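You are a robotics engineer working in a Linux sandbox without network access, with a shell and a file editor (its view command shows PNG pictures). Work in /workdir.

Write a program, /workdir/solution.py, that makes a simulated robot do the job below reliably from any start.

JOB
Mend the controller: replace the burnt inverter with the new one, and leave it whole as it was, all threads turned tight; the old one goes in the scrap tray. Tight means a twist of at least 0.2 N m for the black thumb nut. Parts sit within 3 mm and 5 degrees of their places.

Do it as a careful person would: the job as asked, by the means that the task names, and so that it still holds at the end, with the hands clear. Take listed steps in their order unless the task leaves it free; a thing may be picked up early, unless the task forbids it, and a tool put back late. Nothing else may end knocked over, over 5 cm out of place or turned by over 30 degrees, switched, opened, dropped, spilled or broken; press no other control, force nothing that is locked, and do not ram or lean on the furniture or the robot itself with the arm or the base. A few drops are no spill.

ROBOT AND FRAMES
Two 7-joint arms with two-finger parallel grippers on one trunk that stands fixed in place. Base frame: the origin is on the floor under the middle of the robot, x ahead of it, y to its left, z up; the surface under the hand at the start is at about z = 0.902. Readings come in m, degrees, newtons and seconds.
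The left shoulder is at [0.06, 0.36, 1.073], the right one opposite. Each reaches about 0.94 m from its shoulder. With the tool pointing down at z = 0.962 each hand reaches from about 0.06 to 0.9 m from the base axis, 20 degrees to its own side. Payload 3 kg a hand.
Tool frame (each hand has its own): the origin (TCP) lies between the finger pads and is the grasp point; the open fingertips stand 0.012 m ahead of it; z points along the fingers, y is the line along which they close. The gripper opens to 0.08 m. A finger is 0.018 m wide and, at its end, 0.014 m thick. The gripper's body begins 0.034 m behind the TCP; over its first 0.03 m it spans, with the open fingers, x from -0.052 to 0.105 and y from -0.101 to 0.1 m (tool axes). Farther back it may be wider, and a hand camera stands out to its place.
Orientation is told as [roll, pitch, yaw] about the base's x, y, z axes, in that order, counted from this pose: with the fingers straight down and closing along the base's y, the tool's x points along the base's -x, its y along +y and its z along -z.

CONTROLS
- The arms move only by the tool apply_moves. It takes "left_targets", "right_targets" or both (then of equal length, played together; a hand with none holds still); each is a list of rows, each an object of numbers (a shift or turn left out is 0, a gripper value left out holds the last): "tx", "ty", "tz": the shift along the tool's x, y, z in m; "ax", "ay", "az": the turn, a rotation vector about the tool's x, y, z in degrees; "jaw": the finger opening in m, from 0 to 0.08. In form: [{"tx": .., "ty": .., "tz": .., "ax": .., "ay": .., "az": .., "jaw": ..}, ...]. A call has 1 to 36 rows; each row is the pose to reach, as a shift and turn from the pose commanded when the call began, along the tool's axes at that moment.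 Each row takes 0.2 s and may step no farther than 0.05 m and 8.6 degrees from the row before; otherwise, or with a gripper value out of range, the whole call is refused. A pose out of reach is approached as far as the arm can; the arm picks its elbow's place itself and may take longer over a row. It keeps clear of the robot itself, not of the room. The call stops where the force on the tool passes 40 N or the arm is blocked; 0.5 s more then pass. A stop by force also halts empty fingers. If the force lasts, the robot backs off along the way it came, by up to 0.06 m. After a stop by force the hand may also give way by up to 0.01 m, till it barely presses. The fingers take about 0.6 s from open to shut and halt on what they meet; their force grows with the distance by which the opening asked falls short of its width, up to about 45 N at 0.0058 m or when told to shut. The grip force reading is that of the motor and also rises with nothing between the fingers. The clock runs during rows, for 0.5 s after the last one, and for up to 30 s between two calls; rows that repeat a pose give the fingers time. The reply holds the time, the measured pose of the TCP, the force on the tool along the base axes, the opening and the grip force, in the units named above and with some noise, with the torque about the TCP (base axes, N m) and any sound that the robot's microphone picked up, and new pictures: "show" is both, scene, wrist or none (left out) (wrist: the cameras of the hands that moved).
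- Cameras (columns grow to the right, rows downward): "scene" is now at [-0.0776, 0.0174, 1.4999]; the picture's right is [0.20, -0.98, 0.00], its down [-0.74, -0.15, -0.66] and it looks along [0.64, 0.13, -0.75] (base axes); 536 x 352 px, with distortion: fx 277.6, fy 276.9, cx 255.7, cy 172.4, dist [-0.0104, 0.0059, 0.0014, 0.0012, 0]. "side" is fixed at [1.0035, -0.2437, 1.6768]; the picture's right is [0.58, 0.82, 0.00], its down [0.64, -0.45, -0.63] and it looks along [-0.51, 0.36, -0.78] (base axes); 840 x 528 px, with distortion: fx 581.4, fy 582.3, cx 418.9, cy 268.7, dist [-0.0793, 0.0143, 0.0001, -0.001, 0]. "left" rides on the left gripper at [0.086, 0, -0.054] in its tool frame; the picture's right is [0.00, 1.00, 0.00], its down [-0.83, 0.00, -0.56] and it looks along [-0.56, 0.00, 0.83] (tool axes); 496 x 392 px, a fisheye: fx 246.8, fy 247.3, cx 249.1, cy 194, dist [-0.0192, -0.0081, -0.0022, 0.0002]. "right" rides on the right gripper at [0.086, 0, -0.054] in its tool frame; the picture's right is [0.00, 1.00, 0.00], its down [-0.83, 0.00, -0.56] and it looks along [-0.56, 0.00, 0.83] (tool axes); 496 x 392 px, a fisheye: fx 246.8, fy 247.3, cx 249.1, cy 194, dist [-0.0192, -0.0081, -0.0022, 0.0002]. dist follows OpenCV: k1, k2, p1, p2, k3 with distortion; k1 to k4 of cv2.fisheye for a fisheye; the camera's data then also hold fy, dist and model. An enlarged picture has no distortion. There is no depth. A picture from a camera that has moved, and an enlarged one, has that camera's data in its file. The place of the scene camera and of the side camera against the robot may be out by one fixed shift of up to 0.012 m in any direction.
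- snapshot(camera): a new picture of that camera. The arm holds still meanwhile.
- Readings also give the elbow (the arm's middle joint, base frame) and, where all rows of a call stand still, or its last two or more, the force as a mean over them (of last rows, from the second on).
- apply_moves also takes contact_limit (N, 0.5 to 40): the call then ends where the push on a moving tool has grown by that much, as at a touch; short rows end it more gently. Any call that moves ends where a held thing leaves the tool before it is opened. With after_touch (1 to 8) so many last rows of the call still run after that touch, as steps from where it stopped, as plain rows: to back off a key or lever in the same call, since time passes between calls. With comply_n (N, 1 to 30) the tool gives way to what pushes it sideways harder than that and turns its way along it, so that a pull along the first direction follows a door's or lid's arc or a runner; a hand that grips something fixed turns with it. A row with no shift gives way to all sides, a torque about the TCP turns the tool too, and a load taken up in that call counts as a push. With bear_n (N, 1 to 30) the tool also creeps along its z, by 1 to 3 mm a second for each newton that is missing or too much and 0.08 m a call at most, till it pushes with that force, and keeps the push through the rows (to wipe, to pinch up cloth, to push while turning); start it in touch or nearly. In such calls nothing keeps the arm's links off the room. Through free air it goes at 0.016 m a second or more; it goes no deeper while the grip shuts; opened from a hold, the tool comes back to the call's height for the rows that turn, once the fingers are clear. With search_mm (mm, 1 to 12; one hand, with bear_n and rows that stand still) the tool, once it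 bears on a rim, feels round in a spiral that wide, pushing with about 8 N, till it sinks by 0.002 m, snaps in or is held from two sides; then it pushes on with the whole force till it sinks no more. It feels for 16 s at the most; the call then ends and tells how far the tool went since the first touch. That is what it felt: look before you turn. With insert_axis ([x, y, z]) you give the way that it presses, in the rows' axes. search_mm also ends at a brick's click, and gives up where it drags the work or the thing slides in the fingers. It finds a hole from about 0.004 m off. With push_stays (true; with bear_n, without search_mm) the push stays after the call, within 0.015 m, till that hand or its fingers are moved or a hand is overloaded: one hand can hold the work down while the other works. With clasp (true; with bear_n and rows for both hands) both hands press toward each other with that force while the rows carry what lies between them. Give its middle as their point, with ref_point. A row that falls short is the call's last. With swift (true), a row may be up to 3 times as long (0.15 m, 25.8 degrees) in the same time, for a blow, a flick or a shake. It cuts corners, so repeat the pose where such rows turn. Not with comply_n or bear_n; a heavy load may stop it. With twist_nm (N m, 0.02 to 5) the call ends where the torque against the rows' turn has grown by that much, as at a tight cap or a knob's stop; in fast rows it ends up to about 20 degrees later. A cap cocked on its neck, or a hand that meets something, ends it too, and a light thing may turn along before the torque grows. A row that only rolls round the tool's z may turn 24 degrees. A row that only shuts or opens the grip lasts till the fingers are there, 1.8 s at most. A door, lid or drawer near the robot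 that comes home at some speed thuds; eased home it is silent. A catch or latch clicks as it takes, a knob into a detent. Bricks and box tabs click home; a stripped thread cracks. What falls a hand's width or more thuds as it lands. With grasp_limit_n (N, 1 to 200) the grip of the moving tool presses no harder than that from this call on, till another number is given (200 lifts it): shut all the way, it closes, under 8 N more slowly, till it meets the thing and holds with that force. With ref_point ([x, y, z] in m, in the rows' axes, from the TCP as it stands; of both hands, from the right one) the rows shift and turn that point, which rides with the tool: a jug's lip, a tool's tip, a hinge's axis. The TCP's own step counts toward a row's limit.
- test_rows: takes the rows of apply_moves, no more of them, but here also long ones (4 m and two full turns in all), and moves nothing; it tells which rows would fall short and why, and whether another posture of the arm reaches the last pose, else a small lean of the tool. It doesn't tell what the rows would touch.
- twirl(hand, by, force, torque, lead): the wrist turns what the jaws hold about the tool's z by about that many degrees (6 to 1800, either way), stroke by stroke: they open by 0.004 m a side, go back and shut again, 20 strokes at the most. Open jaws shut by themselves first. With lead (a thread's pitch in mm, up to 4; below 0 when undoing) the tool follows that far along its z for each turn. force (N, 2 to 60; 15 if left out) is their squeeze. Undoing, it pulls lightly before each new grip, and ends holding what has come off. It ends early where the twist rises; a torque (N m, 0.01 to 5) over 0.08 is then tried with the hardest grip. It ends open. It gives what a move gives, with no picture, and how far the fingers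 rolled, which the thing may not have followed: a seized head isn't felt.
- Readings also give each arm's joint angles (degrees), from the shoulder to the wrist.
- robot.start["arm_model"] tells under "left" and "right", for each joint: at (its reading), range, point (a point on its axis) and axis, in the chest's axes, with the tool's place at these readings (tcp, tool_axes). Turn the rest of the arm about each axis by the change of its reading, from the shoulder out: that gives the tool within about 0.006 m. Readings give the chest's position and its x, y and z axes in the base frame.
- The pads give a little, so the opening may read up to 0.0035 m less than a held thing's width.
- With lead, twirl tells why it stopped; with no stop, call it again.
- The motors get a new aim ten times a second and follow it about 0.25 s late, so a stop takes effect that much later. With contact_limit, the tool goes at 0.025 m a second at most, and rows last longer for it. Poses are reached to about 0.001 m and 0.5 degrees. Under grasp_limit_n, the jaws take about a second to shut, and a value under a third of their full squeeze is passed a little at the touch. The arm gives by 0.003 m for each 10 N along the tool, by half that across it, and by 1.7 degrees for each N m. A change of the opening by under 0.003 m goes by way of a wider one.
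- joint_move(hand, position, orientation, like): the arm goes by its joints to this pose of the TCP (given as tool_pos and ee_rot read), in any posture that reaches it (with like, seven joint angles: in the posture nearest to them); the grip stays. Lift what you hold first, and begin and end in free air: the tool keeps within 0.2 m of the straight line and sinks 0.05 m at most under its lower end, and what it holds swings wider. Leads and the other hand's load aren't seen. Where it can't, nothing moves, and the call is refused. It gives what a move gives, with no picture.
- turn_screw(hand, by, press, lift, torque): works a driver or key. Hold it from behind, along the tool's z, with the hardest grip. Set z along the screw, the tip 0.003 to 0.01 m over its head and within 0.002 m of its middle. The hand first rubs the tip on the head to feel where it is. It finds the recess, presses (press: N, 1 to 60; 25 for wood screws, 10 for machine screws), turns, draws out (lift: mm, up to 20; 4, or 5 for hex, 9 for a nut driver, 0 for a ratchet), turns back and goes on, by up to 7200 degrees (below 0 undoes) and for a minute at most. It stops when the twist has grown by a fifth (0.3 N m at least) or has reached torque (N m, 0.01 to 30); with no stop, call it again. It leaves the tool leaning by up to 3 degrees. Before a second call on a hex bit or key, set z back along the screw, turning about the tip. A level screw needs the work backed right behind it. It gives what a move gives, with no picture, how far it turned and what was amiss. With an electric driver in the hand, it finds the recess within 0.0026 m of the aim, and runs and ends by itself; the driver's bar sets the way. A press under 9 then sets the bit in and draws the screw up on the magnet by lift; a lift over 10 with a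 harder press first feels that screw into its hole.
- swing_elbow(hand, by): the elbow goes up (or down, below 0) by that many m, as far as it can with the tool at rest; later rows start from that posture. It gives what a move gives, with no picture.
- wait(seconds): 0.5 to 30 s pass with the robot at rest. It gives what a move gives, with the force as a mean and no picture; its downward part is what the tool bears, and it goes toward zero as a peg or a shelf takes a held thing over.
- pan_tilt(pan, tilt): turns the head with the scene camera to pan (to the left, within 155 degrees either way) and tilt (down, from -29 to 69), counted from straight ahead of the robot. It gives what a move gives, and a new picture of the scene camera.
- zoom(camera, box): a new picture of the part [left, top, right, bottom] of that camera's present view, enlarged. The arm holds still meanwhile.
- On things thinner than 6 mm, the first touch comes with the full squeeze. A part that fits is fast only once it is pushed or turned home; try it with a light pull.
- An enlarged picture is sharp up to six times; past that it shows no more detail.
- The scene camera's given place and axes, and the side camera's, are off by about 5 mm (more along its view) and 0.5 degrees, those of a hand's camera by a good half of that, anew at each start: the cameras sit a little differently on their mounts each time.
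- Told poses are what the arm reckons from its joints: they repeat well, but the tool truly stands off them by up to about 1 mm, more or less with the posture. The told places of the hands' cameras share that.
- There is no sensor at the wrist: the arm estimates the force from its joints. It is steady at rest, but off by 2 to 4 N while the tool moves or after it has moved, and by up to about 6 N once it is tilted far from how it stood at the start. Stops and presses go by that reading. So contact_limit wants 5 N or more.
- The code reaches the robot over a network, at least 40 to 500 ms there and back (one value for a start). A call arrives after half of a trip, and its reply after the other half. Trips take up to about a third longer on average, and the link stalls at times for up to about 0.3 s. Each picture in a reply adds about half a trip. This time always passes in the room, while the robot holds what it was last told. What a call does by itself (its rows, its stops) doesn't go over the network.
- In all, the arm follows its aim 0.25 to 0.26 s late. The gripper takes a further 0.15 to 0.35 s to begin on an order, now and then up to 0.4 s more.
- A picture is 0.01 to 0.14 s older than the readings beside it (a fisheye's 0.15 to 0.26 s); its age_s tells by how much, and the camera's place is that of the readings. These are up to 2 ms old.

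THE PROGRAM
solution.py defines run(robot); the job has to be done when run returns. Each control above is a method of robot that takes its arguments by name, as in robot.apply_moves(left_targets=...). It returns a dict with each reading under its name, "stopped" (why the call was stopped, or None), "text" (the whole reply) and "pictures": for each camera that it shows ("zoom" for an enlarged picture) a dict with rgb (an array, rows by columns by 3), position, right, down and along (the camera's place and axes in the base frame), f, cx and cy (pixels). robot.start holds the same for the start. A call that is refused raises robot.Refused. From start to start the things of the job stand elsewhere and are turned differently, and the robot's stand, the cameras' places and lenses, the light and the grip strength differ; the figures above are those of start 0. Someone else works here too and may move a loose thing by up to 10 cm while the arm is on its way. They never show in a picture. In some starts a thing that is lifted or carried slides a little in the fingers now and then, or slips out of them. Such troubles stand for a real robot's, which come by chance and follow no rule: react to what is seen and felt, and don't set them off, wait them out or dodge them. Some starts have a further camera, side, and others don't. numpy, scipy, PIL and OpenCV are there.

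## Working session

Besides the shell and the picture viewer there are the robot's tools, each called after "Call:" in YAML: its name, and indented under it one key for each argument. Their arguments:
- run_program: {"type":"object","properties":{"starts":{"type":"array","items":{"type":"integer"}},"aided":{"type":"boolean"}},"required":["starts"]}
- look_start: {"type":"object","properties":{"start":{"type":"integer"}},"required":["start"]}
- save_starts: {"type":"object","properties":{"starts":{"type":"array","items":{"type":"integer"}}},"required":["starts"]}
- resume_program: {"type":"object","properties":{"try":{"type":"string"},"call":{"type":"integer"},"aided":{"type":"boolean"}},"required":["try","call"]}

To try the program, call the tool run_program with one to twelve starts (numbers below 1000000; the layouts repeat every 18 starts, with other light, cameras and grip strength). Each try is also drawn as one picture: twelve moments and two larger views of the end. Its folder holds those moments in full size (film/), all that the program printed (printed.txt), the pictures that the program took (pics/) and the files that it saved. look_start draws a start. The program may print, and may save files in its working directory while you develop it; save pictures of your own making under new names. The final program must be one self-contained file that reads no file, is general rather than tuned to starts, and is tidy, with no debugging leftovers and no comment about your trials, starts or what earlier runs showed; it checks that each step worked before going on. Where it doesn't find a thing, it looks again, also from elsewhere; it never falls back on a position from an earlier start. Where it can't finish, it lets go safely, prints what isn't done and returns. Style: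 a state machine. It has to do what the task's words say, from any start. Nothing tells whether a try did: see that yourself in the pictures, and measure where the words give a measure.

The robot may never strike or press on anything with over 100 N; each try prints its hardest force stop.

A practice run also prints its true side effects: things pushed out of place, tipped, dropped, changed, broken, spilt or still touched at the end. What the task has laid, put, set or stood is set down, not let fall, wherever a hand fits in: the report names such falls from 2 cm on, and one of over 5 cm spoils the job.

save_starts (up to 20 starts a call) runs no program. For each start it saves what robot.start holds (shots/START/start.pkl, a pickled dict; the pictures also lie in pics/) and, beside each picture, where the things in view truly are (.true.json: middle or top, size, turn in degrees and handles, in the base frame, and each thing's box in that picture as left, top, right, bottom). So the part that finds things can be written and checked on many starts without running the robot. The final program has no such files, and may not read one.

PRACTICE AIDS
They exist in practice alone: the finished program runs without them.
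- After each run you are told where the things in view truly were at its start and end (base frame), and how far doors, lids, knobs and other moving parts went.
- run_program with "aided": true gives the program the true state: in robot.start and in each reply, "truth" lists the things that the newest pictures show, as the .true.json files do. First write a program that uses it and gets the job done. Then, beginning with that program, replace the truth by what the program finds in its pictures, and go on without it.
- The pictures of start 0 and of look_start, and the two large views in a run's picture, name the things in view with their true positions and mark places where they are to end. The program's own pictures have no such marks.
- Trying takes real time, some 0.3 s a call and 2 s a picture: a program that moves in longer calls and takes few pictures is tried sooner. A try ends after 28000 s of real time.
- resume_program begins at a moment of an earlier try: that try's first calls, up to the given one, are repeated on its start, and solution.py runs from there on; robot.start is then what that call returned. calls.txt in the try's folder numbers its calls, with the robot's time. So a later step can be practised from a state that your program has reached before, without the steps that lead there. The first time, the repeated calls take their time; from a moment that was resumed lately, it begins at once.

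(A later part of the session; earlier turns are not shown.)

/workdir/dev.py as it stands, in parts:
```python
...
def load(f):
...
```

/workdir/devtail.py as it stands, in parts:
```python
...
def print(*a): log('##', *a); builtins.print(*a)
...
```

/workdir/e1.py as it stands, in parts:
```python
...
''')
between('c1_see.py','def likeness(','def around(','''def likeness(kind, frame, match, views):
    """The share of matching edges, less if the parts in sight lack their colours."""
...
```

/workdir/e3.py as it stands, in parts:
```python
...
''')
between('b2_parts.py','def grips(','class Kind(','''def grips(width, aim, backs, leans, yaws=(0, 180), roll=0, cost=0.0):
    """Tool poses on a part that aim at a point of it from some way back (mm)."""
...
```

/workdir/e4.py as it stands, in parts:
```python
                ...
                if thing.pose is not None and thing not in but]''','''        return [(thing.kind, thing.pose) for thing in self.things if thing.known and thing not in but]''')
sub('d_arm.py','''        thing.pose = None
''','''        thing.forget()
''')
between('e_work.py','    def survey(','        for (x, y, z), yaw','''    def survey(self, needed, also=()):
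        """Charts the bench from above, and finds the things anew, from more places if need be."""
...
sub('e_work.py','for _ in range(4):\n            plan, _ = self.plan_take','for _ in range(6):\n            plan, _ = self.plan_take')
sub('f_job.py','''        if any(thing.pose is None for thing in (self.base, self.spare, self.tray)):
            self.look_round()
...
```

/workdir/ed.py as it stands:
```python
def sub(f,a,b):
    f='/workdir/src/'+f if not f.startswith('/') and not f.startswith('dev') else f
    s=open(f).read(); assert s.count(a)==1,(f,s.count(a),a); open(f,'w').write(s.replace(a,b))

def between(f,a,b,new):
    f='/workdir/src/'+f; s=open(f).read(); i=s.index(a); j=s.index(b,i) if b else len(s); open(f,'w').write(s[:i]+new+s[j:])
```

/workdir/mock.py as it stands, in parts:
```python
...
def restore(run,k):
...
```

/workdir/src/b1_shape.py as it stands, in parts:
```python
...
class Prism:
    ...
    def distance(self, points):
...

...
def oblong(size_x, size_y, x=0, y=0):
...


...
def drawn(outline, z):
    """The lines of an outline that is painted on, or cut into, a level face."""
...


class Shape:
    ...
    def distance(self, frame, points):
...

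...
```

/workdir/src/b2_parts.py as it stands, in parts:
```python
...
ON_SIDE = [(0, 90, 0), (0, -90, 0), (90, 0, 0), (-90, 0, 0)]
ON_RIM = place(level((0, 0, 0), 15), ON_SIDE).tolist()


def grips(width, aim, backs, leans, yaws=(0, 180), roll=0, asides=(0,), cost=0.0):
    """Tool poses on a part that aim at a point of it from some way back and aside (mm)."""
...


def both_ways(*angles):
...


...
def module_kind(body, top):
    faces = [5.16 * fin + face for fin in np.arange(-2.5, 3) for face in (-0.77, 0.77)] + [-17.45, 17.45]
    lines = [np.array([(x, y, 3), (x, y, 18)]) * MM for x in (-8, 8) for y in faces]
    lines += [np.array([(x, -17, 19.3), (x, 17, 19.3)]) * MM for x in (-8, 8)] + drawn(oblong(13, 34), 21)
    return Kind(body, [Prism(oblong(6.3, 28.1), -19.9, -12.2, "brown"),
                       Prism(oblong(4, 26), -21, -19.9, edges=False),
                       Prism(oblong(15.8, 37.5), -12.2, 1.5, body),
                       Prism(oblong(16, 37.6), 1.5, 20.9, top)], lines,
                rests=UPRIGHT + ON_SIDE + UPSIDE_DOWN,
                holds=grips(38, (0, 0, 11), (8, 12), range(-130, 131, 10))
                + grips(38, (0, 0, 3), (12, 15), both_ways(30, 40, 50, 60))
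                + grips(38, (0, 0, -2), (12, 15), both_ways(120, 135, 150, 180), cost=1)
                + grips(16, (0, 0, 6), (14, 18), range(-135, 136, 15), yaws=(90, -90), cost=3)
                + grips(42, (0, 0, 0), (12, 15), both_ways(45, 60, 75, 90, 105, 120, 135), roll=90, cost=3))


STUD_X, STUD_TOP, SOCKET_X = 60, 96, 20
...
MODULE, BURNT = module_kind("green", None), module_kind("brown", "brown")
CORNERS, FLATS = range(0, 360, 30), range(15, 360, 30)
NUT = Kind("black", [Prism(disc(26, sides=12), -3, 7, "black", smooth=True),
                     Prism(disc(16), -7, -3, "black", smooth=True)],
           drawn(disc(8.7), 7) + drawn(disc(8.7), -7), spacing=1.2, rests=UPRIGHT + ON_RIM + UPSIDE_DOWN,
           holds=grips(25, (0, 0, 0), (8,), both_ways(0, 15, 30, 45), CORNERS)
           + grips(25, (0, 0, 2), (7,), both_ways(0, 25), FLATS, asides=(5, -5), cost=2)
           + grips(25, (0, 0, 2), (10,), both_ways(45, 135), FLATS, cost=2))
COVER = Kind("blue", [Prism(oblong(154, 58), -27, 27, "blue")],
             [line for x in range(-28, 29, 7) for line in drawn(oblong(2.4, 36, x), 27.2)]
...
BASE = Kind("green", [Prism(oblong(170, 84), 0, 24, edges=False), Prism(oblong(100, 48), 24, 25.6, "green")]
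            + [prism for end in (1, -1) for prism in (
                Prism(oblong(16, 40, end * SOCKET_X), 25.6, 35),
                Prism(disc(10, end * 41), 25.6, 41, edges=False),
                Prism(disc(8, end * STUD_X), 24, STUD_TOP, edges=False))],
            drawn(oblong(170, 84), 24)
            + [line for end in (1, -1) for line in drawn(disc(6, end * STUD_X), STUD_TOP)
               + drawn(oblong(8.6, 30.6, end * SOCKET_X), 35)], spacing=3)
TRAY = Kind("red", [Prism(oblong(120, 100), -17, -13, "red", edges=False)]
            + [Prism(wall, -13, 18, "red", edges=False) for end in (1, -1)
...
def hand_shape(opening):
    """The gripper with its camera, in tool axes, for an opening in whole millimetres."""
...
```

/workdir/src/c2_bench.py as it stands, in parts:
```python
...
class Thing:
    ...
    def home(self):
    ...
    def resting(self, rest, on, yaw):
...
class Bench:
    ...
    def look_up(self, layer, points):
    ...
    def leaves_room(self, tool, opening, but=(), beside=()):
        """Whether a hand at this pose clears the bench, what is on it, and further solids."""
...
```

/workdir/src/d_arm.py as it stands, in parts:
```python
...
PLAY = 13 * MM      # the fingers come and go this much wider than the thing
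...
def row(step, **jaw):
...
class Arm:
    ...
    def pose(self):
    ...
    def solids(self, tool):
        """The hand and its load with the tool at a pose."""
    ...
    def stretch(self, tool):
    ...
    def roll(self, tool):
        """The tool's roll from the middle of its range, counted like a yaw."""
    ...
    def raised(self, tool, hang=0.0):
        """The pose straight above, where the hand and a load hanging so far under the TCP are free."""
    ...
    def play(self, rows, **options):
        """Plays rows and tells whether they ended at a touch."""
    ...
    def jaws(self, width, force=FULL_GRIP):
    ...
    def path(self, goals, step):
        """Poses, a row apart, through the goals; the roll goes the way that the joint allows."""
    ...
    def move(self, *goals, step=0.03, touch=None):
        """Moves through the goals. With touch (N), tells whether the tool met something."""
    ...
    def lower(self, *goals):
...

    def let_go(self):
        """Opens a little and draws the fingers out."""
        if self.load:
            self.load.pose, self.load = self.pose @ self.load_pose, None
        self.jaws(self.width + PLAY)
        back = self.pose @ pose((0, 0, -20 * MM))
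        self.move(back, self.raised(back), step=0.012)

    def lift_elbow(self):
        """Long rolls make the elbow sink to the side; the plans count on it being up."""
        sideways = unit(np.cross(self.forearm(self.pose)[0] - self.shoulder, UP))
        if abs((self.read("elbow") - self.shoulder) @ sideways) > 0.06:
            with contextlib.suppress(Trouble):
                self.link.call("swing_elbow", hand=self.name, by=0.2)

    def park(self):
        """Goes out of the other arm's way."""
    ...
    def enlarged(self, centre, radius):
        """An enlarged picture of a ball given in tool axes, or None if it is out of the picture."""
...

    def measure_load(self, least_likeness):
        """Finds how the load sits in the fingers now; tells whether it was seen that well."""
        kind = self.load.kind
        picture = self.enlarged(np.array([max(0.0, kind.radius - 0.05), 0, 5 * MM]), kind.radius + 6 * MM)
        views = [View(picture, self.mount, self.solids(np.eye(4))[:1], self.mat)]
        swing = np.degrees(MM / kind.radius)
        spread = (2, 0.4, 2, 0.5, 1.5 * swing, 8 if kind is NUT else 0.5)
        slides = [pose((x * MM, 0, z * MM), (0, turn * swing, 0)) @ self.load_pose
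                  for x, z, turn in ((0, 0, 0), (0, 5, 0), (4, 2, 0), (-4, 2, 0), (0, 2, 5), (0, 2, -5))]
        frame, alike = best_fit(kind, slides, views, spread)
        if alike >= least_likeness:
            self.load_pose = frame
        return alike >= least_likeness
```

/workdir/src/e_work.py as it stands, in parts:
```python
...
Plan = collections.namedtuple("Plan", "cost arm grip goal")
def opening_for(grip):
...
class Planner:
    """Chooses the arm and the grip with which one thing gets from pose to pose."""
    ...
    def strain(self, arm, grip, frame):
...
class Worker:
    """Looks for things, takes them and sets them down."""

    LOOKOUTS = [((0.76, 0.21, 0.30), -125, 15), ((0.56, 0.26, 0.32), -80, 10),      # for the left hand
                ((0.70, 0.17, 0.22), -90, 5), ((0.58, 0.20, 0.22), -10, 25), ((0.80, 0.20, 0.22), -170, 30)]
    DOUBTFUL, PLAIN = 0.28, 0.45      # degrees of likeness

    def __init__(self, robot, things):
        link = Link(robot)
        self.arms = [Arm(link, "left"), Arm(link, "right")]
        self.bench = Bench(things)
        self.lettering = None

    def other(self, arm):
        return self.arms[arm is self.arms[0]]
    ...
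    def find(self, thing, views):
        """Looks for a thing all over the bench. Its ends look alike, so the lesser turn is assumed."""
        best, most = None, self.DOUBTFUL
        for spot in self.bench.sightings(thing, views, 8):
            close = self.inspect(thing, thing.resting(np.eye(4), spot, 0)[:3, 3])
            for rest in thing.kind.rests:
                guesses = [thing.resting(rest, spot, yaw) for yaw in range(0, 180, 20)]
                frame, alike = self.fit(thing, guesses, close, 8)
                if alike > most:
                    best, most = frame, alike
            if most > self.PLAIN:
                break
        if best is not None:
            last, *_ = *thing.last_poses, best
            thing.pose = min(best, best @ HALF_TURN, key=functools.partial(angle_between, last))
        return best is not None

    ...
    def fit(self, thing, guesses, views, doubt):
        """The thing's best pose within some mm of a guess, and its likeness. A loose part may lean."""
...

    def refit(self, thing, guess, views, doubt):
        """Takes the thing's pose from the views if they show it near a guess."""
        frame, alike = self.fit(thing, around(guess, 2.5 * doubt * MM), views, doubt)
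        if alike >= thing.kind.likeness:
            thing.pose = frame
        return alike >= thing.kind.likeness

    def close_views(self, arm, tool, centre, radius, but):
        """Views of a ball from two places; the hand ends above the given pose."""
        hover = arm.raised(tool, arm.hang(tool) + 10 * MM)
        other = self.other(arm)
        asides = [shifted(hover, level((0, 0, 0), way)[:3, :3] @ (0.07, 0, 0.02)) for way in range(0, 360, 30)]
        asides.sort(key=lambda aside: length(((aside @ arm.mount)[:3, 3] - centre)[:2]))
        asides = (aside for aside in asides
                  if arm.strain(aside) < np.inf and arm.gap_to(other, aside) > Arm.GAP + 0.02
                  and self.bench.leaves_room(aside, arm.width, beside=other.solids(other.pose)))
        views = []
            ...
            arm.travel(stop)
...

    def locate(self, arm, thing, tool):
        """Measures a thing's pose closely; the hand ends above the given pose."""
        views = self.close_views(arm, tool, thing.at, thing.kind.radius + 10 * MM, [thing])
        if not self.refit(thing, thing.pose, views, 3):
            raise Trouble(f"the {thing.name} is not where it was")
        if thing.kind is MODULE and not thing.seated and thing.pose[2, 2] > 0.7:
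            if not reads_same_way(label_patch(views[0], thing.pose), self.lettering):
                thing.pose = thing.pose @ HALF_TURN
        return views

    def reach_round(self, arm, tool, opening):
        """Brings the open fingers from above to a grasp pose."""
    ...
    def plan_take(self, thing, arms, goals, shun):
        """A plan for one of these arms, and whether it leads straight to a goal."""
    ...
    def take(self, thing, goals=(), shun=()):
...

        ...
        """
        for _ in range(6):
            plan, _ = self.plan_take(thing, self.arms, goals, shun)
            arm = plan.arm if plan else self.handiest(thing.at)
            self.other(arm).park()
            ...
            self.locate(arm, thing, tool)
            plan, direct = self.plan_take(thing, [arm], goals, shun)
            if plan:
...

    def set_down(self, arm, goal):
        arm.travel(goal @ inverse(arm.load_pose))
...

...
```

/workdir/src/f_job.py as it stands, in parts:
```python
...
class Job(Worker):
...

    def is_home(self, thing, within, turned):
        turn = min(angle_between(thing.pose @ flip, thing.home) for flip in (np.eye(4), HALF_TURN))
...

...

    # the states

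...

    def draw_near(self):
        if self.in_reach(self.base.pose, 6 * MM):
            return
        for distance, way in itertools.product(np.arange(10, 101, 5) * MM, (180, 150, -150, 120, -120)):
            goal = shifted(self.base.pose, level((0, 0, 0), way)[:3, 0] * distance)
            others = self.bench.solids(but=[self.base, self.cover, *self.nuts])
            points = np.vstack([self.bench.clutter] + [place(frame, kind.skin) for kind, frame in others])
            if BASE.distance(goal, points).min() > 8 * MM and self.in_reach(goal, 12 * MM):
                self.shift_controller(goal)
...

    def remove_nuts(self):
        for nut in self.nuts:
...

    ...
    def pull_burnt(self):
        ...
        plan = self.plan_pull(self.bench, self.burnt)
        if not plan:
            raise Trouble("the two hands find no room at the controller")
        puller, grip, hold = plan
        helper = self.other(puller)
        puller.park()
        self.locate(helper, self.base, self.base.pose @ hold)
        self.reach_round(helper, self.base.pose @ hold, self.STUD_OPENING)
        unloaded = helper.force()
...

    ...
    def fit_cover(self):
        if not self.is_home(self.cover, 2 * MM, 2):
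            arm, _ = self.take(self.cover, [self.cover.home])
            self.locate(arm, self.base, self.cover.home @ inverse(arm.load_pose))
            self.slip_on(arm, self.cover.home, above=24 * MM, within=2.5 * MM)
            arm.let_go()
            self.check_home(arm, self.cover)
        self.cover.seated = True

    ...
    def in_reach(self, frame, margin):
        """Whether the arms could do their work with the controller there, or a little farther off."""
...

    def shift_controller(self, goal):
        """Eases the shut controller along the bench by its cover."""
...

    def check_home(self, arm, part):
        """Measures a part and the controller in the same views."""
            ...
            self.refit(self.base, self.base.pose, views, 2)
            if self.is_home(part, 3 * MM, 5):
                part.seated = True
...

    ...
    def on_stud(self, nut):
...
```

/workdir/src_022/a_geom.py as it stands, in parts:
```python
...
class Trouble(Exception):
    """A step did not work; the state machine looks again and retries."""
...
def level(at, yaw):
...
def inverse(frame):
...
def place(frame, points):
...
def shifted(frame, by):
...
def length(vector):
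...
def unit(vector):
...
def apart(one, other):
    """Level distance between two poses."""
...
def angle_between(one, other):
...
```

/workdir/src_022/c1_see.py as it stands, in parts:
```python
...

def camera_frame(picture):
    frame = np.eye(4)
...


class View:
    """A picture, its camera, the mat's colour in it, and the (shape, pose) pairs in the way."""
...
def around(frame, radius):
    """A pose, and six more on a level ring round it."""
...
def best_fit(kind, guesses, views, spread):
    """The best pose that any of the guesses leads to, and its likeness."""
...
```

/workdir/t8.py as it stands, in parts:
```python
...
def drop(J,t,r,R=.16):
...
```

View /workdir/v/m.png

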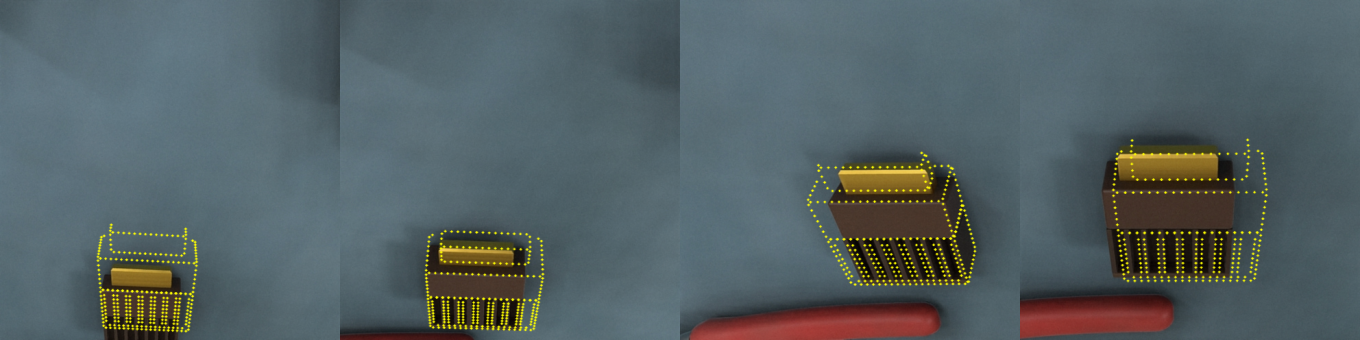

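```bash
cd /workdir && cp -r src src_024 && cat > /tmp/e.py <<'E'
import sys; sys.path.insert(0,'/workdir')
from ed import *
# grips
sub('b2_parts.py','''           + grips(25, (0, 0, 2), (10,), both_ways(45, 135), FLATS, cost=2))
''','''           + grips(25, (0, 0, 5.6), (5.7,), both_ways(45), FLATS, cost=2)
           + grips(25, (0, 0, -5.6), (5.7,), both_ways(135), FLATS, cost=2))
''')
sub('b2_parts.py','''                + grips(42,''','''                + grips(16, (0, 0, 6), (14, 18), both_ways(0, 15, 90), (90, -90), asides=(10, -10), cost=4)
                + grips(42,''')
sub('b2_parts.py','''               + drawn(oblong(8.6, 30.6, end * SOCKET_X), 35)], spacing=3)
''','''               + drawn(oblong(8.6, 30.6, end * SOCKET_X), 35)], spacing=3,
            holds=[grip for end in (1, -1) for grip in grips(8, (end * STUD_X, 0, 70), (0,), (0,), CORNERS)])
''')
# likeness levels
sub('c1_see.py','''def camera_frame(''','''DOUBTFUL, PLAIN = 0.28, 0.5      # degrees of likeness between a model and the pictures


def camera_frame(''')
sub('e_work.py','''    DOUBTFUL, PLAIN = 0.28, 0.45      # degrees of likeness
''','')
sub('e_work.py','self.DOUBTFUL','DOUBTFUL'); sub('e_work.py','self.PLAIN','PLAIN')
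# load
between('d_arm.py','    def measure_load(',None,'''    def measure_load(self, least_likeness):
        """Finds how the load sits in the fingers now; tells whether it was seen that well."""
        kind = self.load.kind
        picture = self.enlarged(np.array([max(0.0, kind.radius - 0.05), 0, 9 * MM]), kind.radius + 8 * MM)
        views = [View(picture, self.mount, self.solids(np.eye(4))[:1], self.mat)]
        swing = np.degrees(MM / kind.radius)
        spread = (2, 0.4, 2, 0.5, 1.5 * swing, 8 if kind is NUT else 0.5)
        small = ((0, 0, 0), (0, 5, 0), (4, 2, 0), (-4, 2, 0), (0, 2, 5), (0, 2, -5))
        large = itertools.product(both_ways(0, 5, 10), (0, 5, 10, 15), both_ways(0, 7))
        frame, alike = self.load_pose, 0.0
        for slides in (small, large):
            guesses = [pose((x * MM, 0, z * MM), (0, turn * swing, 0)) @ self.load_pose for x, z, turn in slides]
            if alike < PLAIN and (fit := best_fit(kind, guesses, views, spread))[1] > 1.15 * alike:
                frame, alike = fit
        if alike >= least_likeness:
            self.load_pose = frame
        return alike >= least_likeness


''')
between('d_arm.py','    def let_go(','    def lift_elbow(','''    def let_go(self, jostle=False):
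        """Opens a little and draws the fingers out. Jostled between them first, a load drops off a ledge."""
        if self.load:
            self.load.pose, self.load = self.pose @ self.load_pose, None
        width = self.width
        if jostle:
            self.jaws(width + 4 * MM)
            self.play([row((0, 5 * MM * np.sin(phase), 0, 0, 0, 0)) for phase in np.linspace(0, 2 * np.pi, 25)])
        self.jaws(width + PLAY)
        back = self.pose @ pose((0, 0, -20 * MM))
        self.move(back, self.raised(back), step=0.012)

''')
# locate
between('e_work.py','    def refit(','    def close_views(','''    def refit(self, thing, guess, views, doubt):
        """Takes the thing's pose from the views and gives its likeness, or 0 if it is not near the guess."""
        frame, alike = self.fit(thing, around(guess, 2.5 * doubt * MM), views, doubt)
        if alike < thing.kind.likeness:
            return 0.0
        thing.pose = frame
        return alike

''')
between('e_work.py','    def locate(','        if thing.kind is MODULE and','''    def locate(self, arm, thing, tool):
        """Measures a thing's pose closely, twice if in doubt; the hand ends above the given pose."""
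        for _ in range(2):
            views = self.close_views(arm, tool, thing.at, thing.kind.radius + 10 * MM, [thing])
            alike = self.refit(thing, thing.pose, views, 3)
            if not alike:
                raise Trouble(f"the {thing.name} is not where it was")
            if alike > PLAIN:
                break
''')
between('e_work.py','''            arm = plan.arm if plan else''','''            plan, direct = self''','''            if not plan:
                self.make_room(thing)
                continue
            arm = plan.arm
            self.other(arm).park()
            self.locate(arm, thing, thing.pose @ plan.grip.frame)
''')
sub('e_work.py','''        for _ in range(6):
            plan, _ =''','''        for _ in range(8):
            plan, _ =''')
sub('e_work.py','''    def set_down(''','''    def make_room(self, thing):
        """The chart makes clutter taller than it is, so a hand that finds no room may feel its way lower."""
        near = length((self.bench.clutter - thing.at)[:, :2]) < 0.15
        self.bench.clutter[near, 2] -= 6 * MM

    def set_down(''')
# job
between('f_job.py','    def is_home(','    # the states','''    def is_home(self, thing, aside, above, turned):
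        turn = min(angle_between(thing.pose @ flip, thing.home) for flip in (np.eye(4), HALF_TURN))
        return apart(thing.pose, thing.home) < aside and thing.at[2] - thing.home[2, 3] < above and turn < turned

    def in_socket(self, module):
        return self.is_home(module, 8 * MM, 10 * MM, 15)

    def sits_right(self, part):
        return self.is_home(part, 3 * MM, *((1.6 * MM, 2) if part is self.cover else (3 * MM, 5)))

''')
between('f_job.py','    def draw_near(','    def remove_nuts(','''    def draw_near(self):
        if not self.in_reach(self.base.pose, 6 * MM):
            goal = next((goal for goal in self.controller_places() if self.in_reach(goal, 12 * MM)), None)
            if goal is None:
                raise Trouble("the controller is out of reach")
            self.shift_controller(goal)

''')
sub('f_job.py','''        if not self.is_home(self.cover, 2 * MM, 2):
''','''        if not self.sits_right(self.cover):
''')
sub('f_job.py','''above=24 * MM, within=2.5 * MM)
            arm.let_go()
''','''above=25 * MM, within=7 * MM)
            arm.let_go(jostle=True)
''')
sub('f_job.py','if self.is_home(part, 3 * MM, 5):','if self.sits_right(part):')
between('f_job.py','    def shift_controller(','    def check_home(','''    def controller_places(self):
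        """Yields free places for the controller, the nearest first."""
        aboard = [self.base] + [thing for thing in self.bench.things if thing.seated]
        aboard += [nut for nut in self.nuts if nut.known and self.on_stud(nut)]
        points = np.vstack([self.bench.clutter] + [place(frame, kind.skin) for kind, frame in self.bench.solids(aboard)])
        for span, way in itertools.product(np.arange(10, 101, 5) * MM, both_ways(*range(0, 181, 30))):
            goal = shifted(self.base.pose, -span * level((0, 0, 0), way)[:3, 0])
            on_bench = self.bench.look_up(self.bench.top, place(goal, 1.2 * BASE.corners)).all()
            if on_bench and BASE.distance(goal, points).min() > 8 * MM:
                yield goal

    def can_grip(self, thing, frame):
        """Whether a hand could get at a thing with the controller at a pose."""
        actual, self.base.pose = self.base.pose, frame
        holds = Planner(self.bench, thing, itertools.product(self.arms, thing.kind.grips)).holds(thing.pose)
        self.base.pose = actual
        return bool(holds)

    def make_room(self, thing):
        """Shifts the controller away from a thing, if that lets a hand get at it."""
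        for goal in self.controller_places():
            short_of_it = shifted(goal, 8 * MM * unit(self.base.at - goal[:3, 3]))
            if self.can_grip(thing, short_of_it) and self.can_grip(thing, goal) and self.in_reach(goal, 6 * MM):
                self.shift_controller(goal)
                return
        super().make_room(thing)

    def shift_controller(self, goal):
        """Eases the controller along the bench by its cover or, while it is open, by a stud."""
        handle, target = (self.cover, goal @ self.cover.seat) if self.cover.seated else (self.base, goal)
        plans = [Plan(arm.stretch(handle.pose @ grip.frame) + grip.cost / 50, arm, grip, target)
                 for arm, grip in itertools.product(self.arms, handle.kind.grips)
                 if abs(arm.roll(target @ grip.frame)) < 120
                 and self.bench.leaves_room(handle.pose @ grip.frame, opening_for(grip))]
        if not plans:
            raise Trouble("no hand finds room at the controller")
        _, arm, grip, _ = min(plans, key=lambda plan: plan.cost)
        self.other(arm).park()
        self.locate(arm, handle, handle.pose @ grip.frame)
        self.reach_round(arm, handle.pose @ grip.frame, opening_for(grip))
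        arm.jaws(0)
        tool = target @ grip.frame
        tool[2, 3] = arm.pose[2, 3]
        arm.move(shifted(arm.pose, UP * 2 * MM), shifted(tool, UP * 2 * MM), tool, step=3 * MM)
        arm.let_go()
        self.drawn_by += goal[:3, 3] - self.base.at
        for nut in self.nuts:
            if not nut.seated and nut.known and self.on_stud(nut):
                nut.pose = goal @ inverse(self.base.pose) @ nut.pose
        self.base.pose = goal
        self.locate(arm, handle, tool)

''')
E
python /tmp/e.py && ./build.sh && cat > t12.py <<'E'
from t11 import *
from multiprocessing import Pool
def chain2(J,t,goals):
    out=[]; t0=time.time()
    def sh(goal): out.append('shift%s'%((goal-J.base.pose)[:2,3]*1000).round()); J.base.pose=goal
    J.shift_controller=sh
    for k in range(8):
        p,d=J.plan_take(t,J.arms,goals(),())
        if not p:
            n=len(out); J.make_room(t)
            if len(out)==n: out.append('-')
            continue
        L=lambda F:np.degrees(np.arccos(-(F@p.grip.frame)[2,2]))
        out.append('%s w%.0f %.0f>%.0f t%.0f'%(p.arm.name[0],p.grip.width*1000,L(t.pose),L(p.goal),np.degrees(np.arccos(np.clip(p.goal[2,2],-1,1)))))
        if d: break
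        t.pose=p.goal
    else: out.append('FAIL')
    return ' | '.join(out)+'  %.0fs'%(time.time()-t0)
def one(r):
    J=restore(r,6); o=[]
    for f in (np.eye(4),HALF_TURN):
        J=restore(r,6); J.spare.pose=J.spare.pose@f; o.append(chain2(J,J.spare,lambda:[J.spare.home]))
    return '%2d %s'%(int(r.split('start')[1])%18,'  //  '.join(o))
RUNS={int(f.split('/')[1].split('start')[1])%18:f.split('/')[1] for f in sorted(glob.glob('runs/02[0124]*/bench6.pkl'))}
if __name__=='__main__':
  with Pool(2) as p:
    for l in p.imap(one,[RUNS[k] for k in sorted(RUNS)]): print(l,flush=True)
E
export OMP_NUM_THREADS=1 OPENBLAS_NUM_THREADS=1; timeout 570 python t12.py
```

```text
1786 solution.py
 0 l w38 20>20 t0  0s  //  l w38 10>10 t0  0s
 1 shift[ 9. -5.] | r w16 45>45 t0 | r w38 0>0 t0  13s  //  shift[ 9. -5.] | r w16 45>45 t0 | r w38 0>0 t0  13s
 2 shift[61. 35.] | l w38 5>0 t0  2s  //  shift[61. 35.] | r w38 15>10 t0  1s
 3 l w38 10>10 t0  0s  //  l w38 0>0 t0  0s
 4 r w38 0>0 t0  0s  //  l w38 0>0 t0  0s
 5 l w38 0>0 t0  0s  //  l w38 0>0 t0  0s
 6 r w38 20>20 t0 | l w38 0>0 t0  12s  //  l w38 20>20 t0  0s
 7 l w38 30>30 t0 | r w38 10>10 t0  11s  //  l w38 30>30 t0  0s
 8 l w38 0>0 t0  0s  //  l w38 0>0 t0  0s
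 9 r w38 9>10 t0  0s  //  r w38 1>0 t0  0s
10 l w38 20>20 t0  0s  //  l w38 10>10 t0  0s
11 l w38 0>0 t0  0s  //  l w38 0>0 t0  0s
12 l w16 45>45 t0 | l w38 0>0 t0  10s  //  l w16 45>45 t0 | l w38 0>0 t0  10s
13 l w38 0>0 t0  0s  //  l w38 0>0 t0  0s
14 l w38 0>0 t0  0s  //  l w38 0>0 t0  0s
15 l w38 20>20 t0 | l w38 0>0 t0  9s  //  r w38 20>20 t0  0s
16 l w16 30>30 t0 | l w38 0>0 t0  8s  //  l w16 30>30 t0 | l w38 0>0 t0  8s
17 l w38 50>50 t90 | l w38 30>60 t0 | l w38 0>0 t0  34s  //  l w38 50>50 t90 | l w38 30>60 t0 | l w38 0>0 t0  34s
```

```bash
cd /workdir && sed -i 's/02\[0124\]/02[014]/' t12.py && cat > t13.py <<'E'
from t12 import *
for k in sorted(RUNS):
    J=restore(RUNS[k],6); t=J.spare; B=J.bench; P=Planner(B,t,[]); res=[]
    for arm,g in itertools.product(J.arms,t.kind.grips):
        if P.strain(arm,g,t.pose)==np.inf: continue
        tool=t.pose@g.frame; h=hand_shape(round(opening_for(g)/MM))
        if place(tool,h.corners)[:,2].min()<.903: continue
        d=min([(h.distance(tool,place(o.pose,o.kind.skin)).min(),o.name[:4]) for o in B.things if o.known and o is not t]+[(h.distance(tool,B.clutter).min(),'clut')])
        res.append((g.width,d,np.degrees(np.arccos(-tool[2,2]))))
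    print(k,(place(inverse(J.base.pose),t.at)*1000)[:2].round(),*['w%d: %.0f %s L%.0f;'%(w,b[1][0]*1000,b[1][1],b[2]) for w in (38,16) for b in sorted([r for r in res if round(r[0]*1000)==w],key=lambda r:-r[1][0])[:1]])
E
python t13.py
```

```text
0 [ 50. -92.] w38: 12 cont L30; w16: 27 clut L0;
1 [152.  22.] w38: -4 cont L30; w16: 2 cont L45;
2 [ -39. -177.] w38: -0 clut L60; w16: 19 clut L45;
3 [  97. -107.] w38: 17 clut L10; w16: -0 spar L60;
4 [177. 136.] w38: 52 thum L60; w16: 37 spar L0;
5 [  48. -224.] w38: 28 spar L50; w16: 23 spar L15;
6 [-65. -92.] w38: 7 cont L20; w16: -6 cont L15;
7 [ 17. 107.] w38: 23 cont L30; w16: 31 thum L45;
8 [181.   8.] w38: 30 cont L50; w16: 49 thum L0;
9 [63. 84.] w38: 35 cont L59; w16: 6 cont L60;
10 [  58. -168.] w38: 5 clut L10; w16: 23 clut L30;
11 [152. -17.] w38: 22 cont L30; w16: 29 spar L30;
12 [ -41. -167.] w38: -4 clut L30; w16: 15 scra L45;
13 [ 158. -228.] w38: 16 spar L20; w16: 42 spar L15;
14 [243.  35.] w38: 31 clut L0; w16: 44 spar L60;
15 [-124.  -91.] w38: 19 cont L20; w16: -4 cont L15;
16 [  26. -192.] w38: 0 clut L20; w16: 27 clut L45;
17 [ 157. -111.] w38: 7 spar L50;
```

```bash
cd /workdir && cat > t10.py <<'E'
from t12 import *
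cv2.setNumThreads(1)
import t8
def one(a):
    s,w,r=a; t8.rng=np.random.default_rng(s*10+r)
    J=restore(f'021_start{s}',6 if w=='m' else 8); t=J.spare if w=='m' else J.nuts[0]; drop(J,t,r,.13)
    g=(lambda:[t.home]) if w=='m' else lambda:[t.home@level((0,0,0),y) for y in CORNERS]
    return '%s %s %s'%(a,(place(inverse(J.base.pose),t.at)*1000)[:2].round(),chain2(J,t,g))
jobs=[(s,w,r) for s in (4,6,8) for w,r in (('m',1),('m',3),('m',5),('n',0),('n',1),('n',5))]
with Pool(2) as p:
    for l in p.imap(one,jobs): print(l,flush=True)
E
export OMP_NUM_THREADS=1 OPENBLAS_NUM_THREADS=1; timeout 575 python t10.py
```

```text
(4, 'm', 1) [ 96. -79.] shift[-25.   0.] | l w42 30>30 t90 | r w38 30>60 t0 | r w38 0>0 t0  52s
(4, 'm', 3) [ 28. -87.] shift[-35.   0.] | l w16 30>30 t90 | l w16 60>30 t0 | r w38 0>0 t0  53s
(4, 'm', 5) [  8. -81.] - | - | - | - | - | - | shift[-27.  48.] | l w38 30>30 t180 | FAIL  49s
(4, 'n', 0) [ 54. -56.] shift[-69.  40.] | l w25 25>25 t0  3s
(4, 'n', 1) [ 96. -79.] - | - | - | - | - | - | - | - | FAIL  16s
(4, 'n', 5) [  8. -81.] shift[-87.  50.] | r w25 45>45 t180 | l w25 45>45 t180 | l w25 45>45 t180 | l w25 45>45 t180 | l w25 45>45 t180 | l w25 45>45 t180 | l w25 45>45 t180 | FAIL  148s
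(6, 'm', 1) [-110.    5.] shift[-35.  61.] | r w38 30>30 t90 | l w38 30>60 t0 | l w38 0>0 t0  58s
(6, 'm', 3) [129. -10.] shift[ 12. -22.] | l w16 15>15 t90 | r w16 60>30 t0 | r w38 0>0 t0  45s
(6, 'm', 5) [ -0. 118.] r w38 60>30 t90 | r w38 0>0 t90 | l w38 30>60 t0 | l w38 0>0 t0  91s
(6, 'n', 0) [-125.   40.] r w25 15>15 t0 | l w25 0>0 t0  13s
(6, 'n', 1) [-15. -55.] - | - | - | - | - | - | - | - | FAIL  9s
(6, 'n', 5) [ -0. 118.] l w25 45>45 t180 | l w25 45>45 t180 | l w25 45>45 t180 | l w25 45>45 t180 | l w25 45>45 t180 | l w25 45>45 t180 | l w25 45>45 t180 | l w25 45>45 t180 | FAIL  154s
(8, 'm', 1) [-78.  70.] shift[ 0. 25.] | r w38 0>0 t90 | l w38 30>60 t0 | l w38 0>0 t0  54s
(8, 'm', 3) [-3. 65.] r w16 30>30 t90 | r w16 60>30 t0 | l w38 0>0 t0  43s
(8, 'm', 5) [65. 99.] l w38 60>30 t90 | l w38 0>0 t90 | l w38 30>60 t0 | l w38 0>0 t0  67s
(8, 'n', 0) [-137.   26.] r w25 0>0 t0  0s
(8, 'n', 1) [-50.  59.] - | - | - | - | - | - | - | - | FAIL  11s
(8, 'n', 5) [65. 99.] l w25 45>45 t180 | l w25 45>45 t180 | l w25 45>45 t180 | l w25 45>45 t180 | l w25 45>45 t180 | l w25 45>45 t180 | l w25 45>45 t180 | l w25 45>45 t180 | FAIL  142s
```

```bash
cd /workdir && python - <<'E'
from t12 import *
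for r in (1,5,0):
  F=NUT.resting(NUT.rests[r],np.array([0,0,0.]),0); o=set()
  for g in NUT.grips:
    t=F@g.frame; L=np.degrees(np.arccos(np.clip(-t[2,2],-1,1)))
    if L<50: o.add((round(L),round(place(t,hand_shape(38).corners)[:,2].min()*1000,1)))
  print(r,F[2,3],sorted((a,float(b)) for a,b in o))
E
```

```text
1 0.012557035741757889 [(45, -34.3), (45, 1.7), (47, -36.8), (47, -4.6)]
5 0.007000000000000002 [(45, -34.3), (45, 1.8)]
0 0.007 [(0, 4.0), (0, 5.0), (15, 1.5), (25, -1.0), (25, 3.3), (30, -5.2), (30, -0.6), (45, -38.3), (45, -34.3), (45, -2.2), (45, 1.8)]
```

```bash
cd /workdir && python - <<'E'
from ed import *
sub('b2_parts.py','''           + grips(25, (0, 0, -5.6), (5.7,), both_ways(135), FLATS, cost=2))
''','''           + grips(25, (0, 0, 2), (9,), both_ways(60, 90, 115), FLATS, cost=2)
           + grips(25, (0, 0, -5.3), (6.5,), (-130, 180), FLATS, cost=2))
''')
sub('b2_parts.py','''ON_RIM = place(level((0, 0, 0), 15), ON_SIDE).tolist()
''','''ON_RIM = [101 * level((0, 0, 0), yaw)[:3, 0] for yaw in (15, 105, 195, 285)]     # settles on a flat from there
''')
E
sed -i "s/^jobs=.*/jobs=[(s,w,r) for s in (4,6,8,10) for w,r in (('n',1),('n',5))]/" t10.py; export OMP_NUM_THREADS=1 OPENBLAS_NUM_THREADS=1; timeout 575 python t10.py
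```

```text
(4, 'n', 1) [ 96. -79.] - | - | - | - | - | - | shift[-87.  50.] | r w25 29>29 t101 | FAIL  42s
(4, 'n', 5) [  8. -81.] - | - | - | - | - | - | - | - | FAIL  20s
(6, 'n', 1) [-15. -55.] shift[-27.  48.] | r w25 41>41 t101 | l w25 11>11 t101 | l w25 11>11 t101 | l w25 11>11 t101 | l w25 11>11 t101 | l w25 11>11 t101 | l w25 11>11 t101 | FAIL  171s
(6, 'n', 5) [ -0. 118.] r w25 0>0 t180 | l w25 0>0 t180 | l w25 0>0 t180 | l w25 0>0 t180 | l w25 0>0 t180 | l w25 0>0 t180 | l w25 0>0 t180 | l w25 0>0 t180 | FAIL  186s
(8, 'n', 1) [-50.  59.] shift[-32.  56.] | r w25 11>11 t101 | l w25 11>11 t101 | l w25 11>11 t101 | l w25 11>11 t101 | l w25 11>11 t101 | l w25 11>11 t101 | l w25 11>11 t101 | FAIL  161s
(8, 'n', 5) [65. 99.] r w25 0>0 t180 | r w25 0>0 t180 | r w25 0>0 t180 | r w25 0>0 t180 | r w25 0>0 t180 | r w25 0>0 t180 | r w25 0>0 t180 | r w25 0>0 t180 | FAIL  174s
(10, 'n', 1) [ -10. -121.] - | - | - | - | - | - | - | - | FAIL  32s
```

```bash
cd /workdir && ls && wc -l src/*.py && cat build.sh
```

```text
build.sh
cal0.py
cal1.py
cal2.py
cal3.py
cal4.py
cal5.py
col.py
dat.py
dev.py
devtail.py
e1.py
e2.py
e3.py
e4.py
ed.py
fv.py
inj.py
lg.sh
lib0.py
lk.py
log.txt
mock.py
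mont.py
pics
probe.py
refit.py
runs
shots
solution.py
src
src_020
src_021
src_022
src_024
start0
summ.py
t1.py
t10.py
t11.py
t12.py
t13.py
t2.py
t3.py
t4.py
t5.py
t6.py
t7.py
t8.py
t9.py
t_find.py
v
vis.py
  101 src/a_geom.py
   73 src/b1_shape.py
  107 src/b2_parts.py
  192 src/c1_see.py
  171 src/c2_bench.py
  326 src/d_arm.py
  269 src/e_work.py
  477 src/f_job.py
 1716 total
#!/bin/bash
# build.sh [final] [extra files]
cd /workdir
if [ "$1" = final ]; then cat src/*.py > solution.py; else cat src/*.py devtail.py "$@" > solution.py; fi
python -c "import ast;ast.parse(open('solution.py').read())" && wc -l solution.py
```

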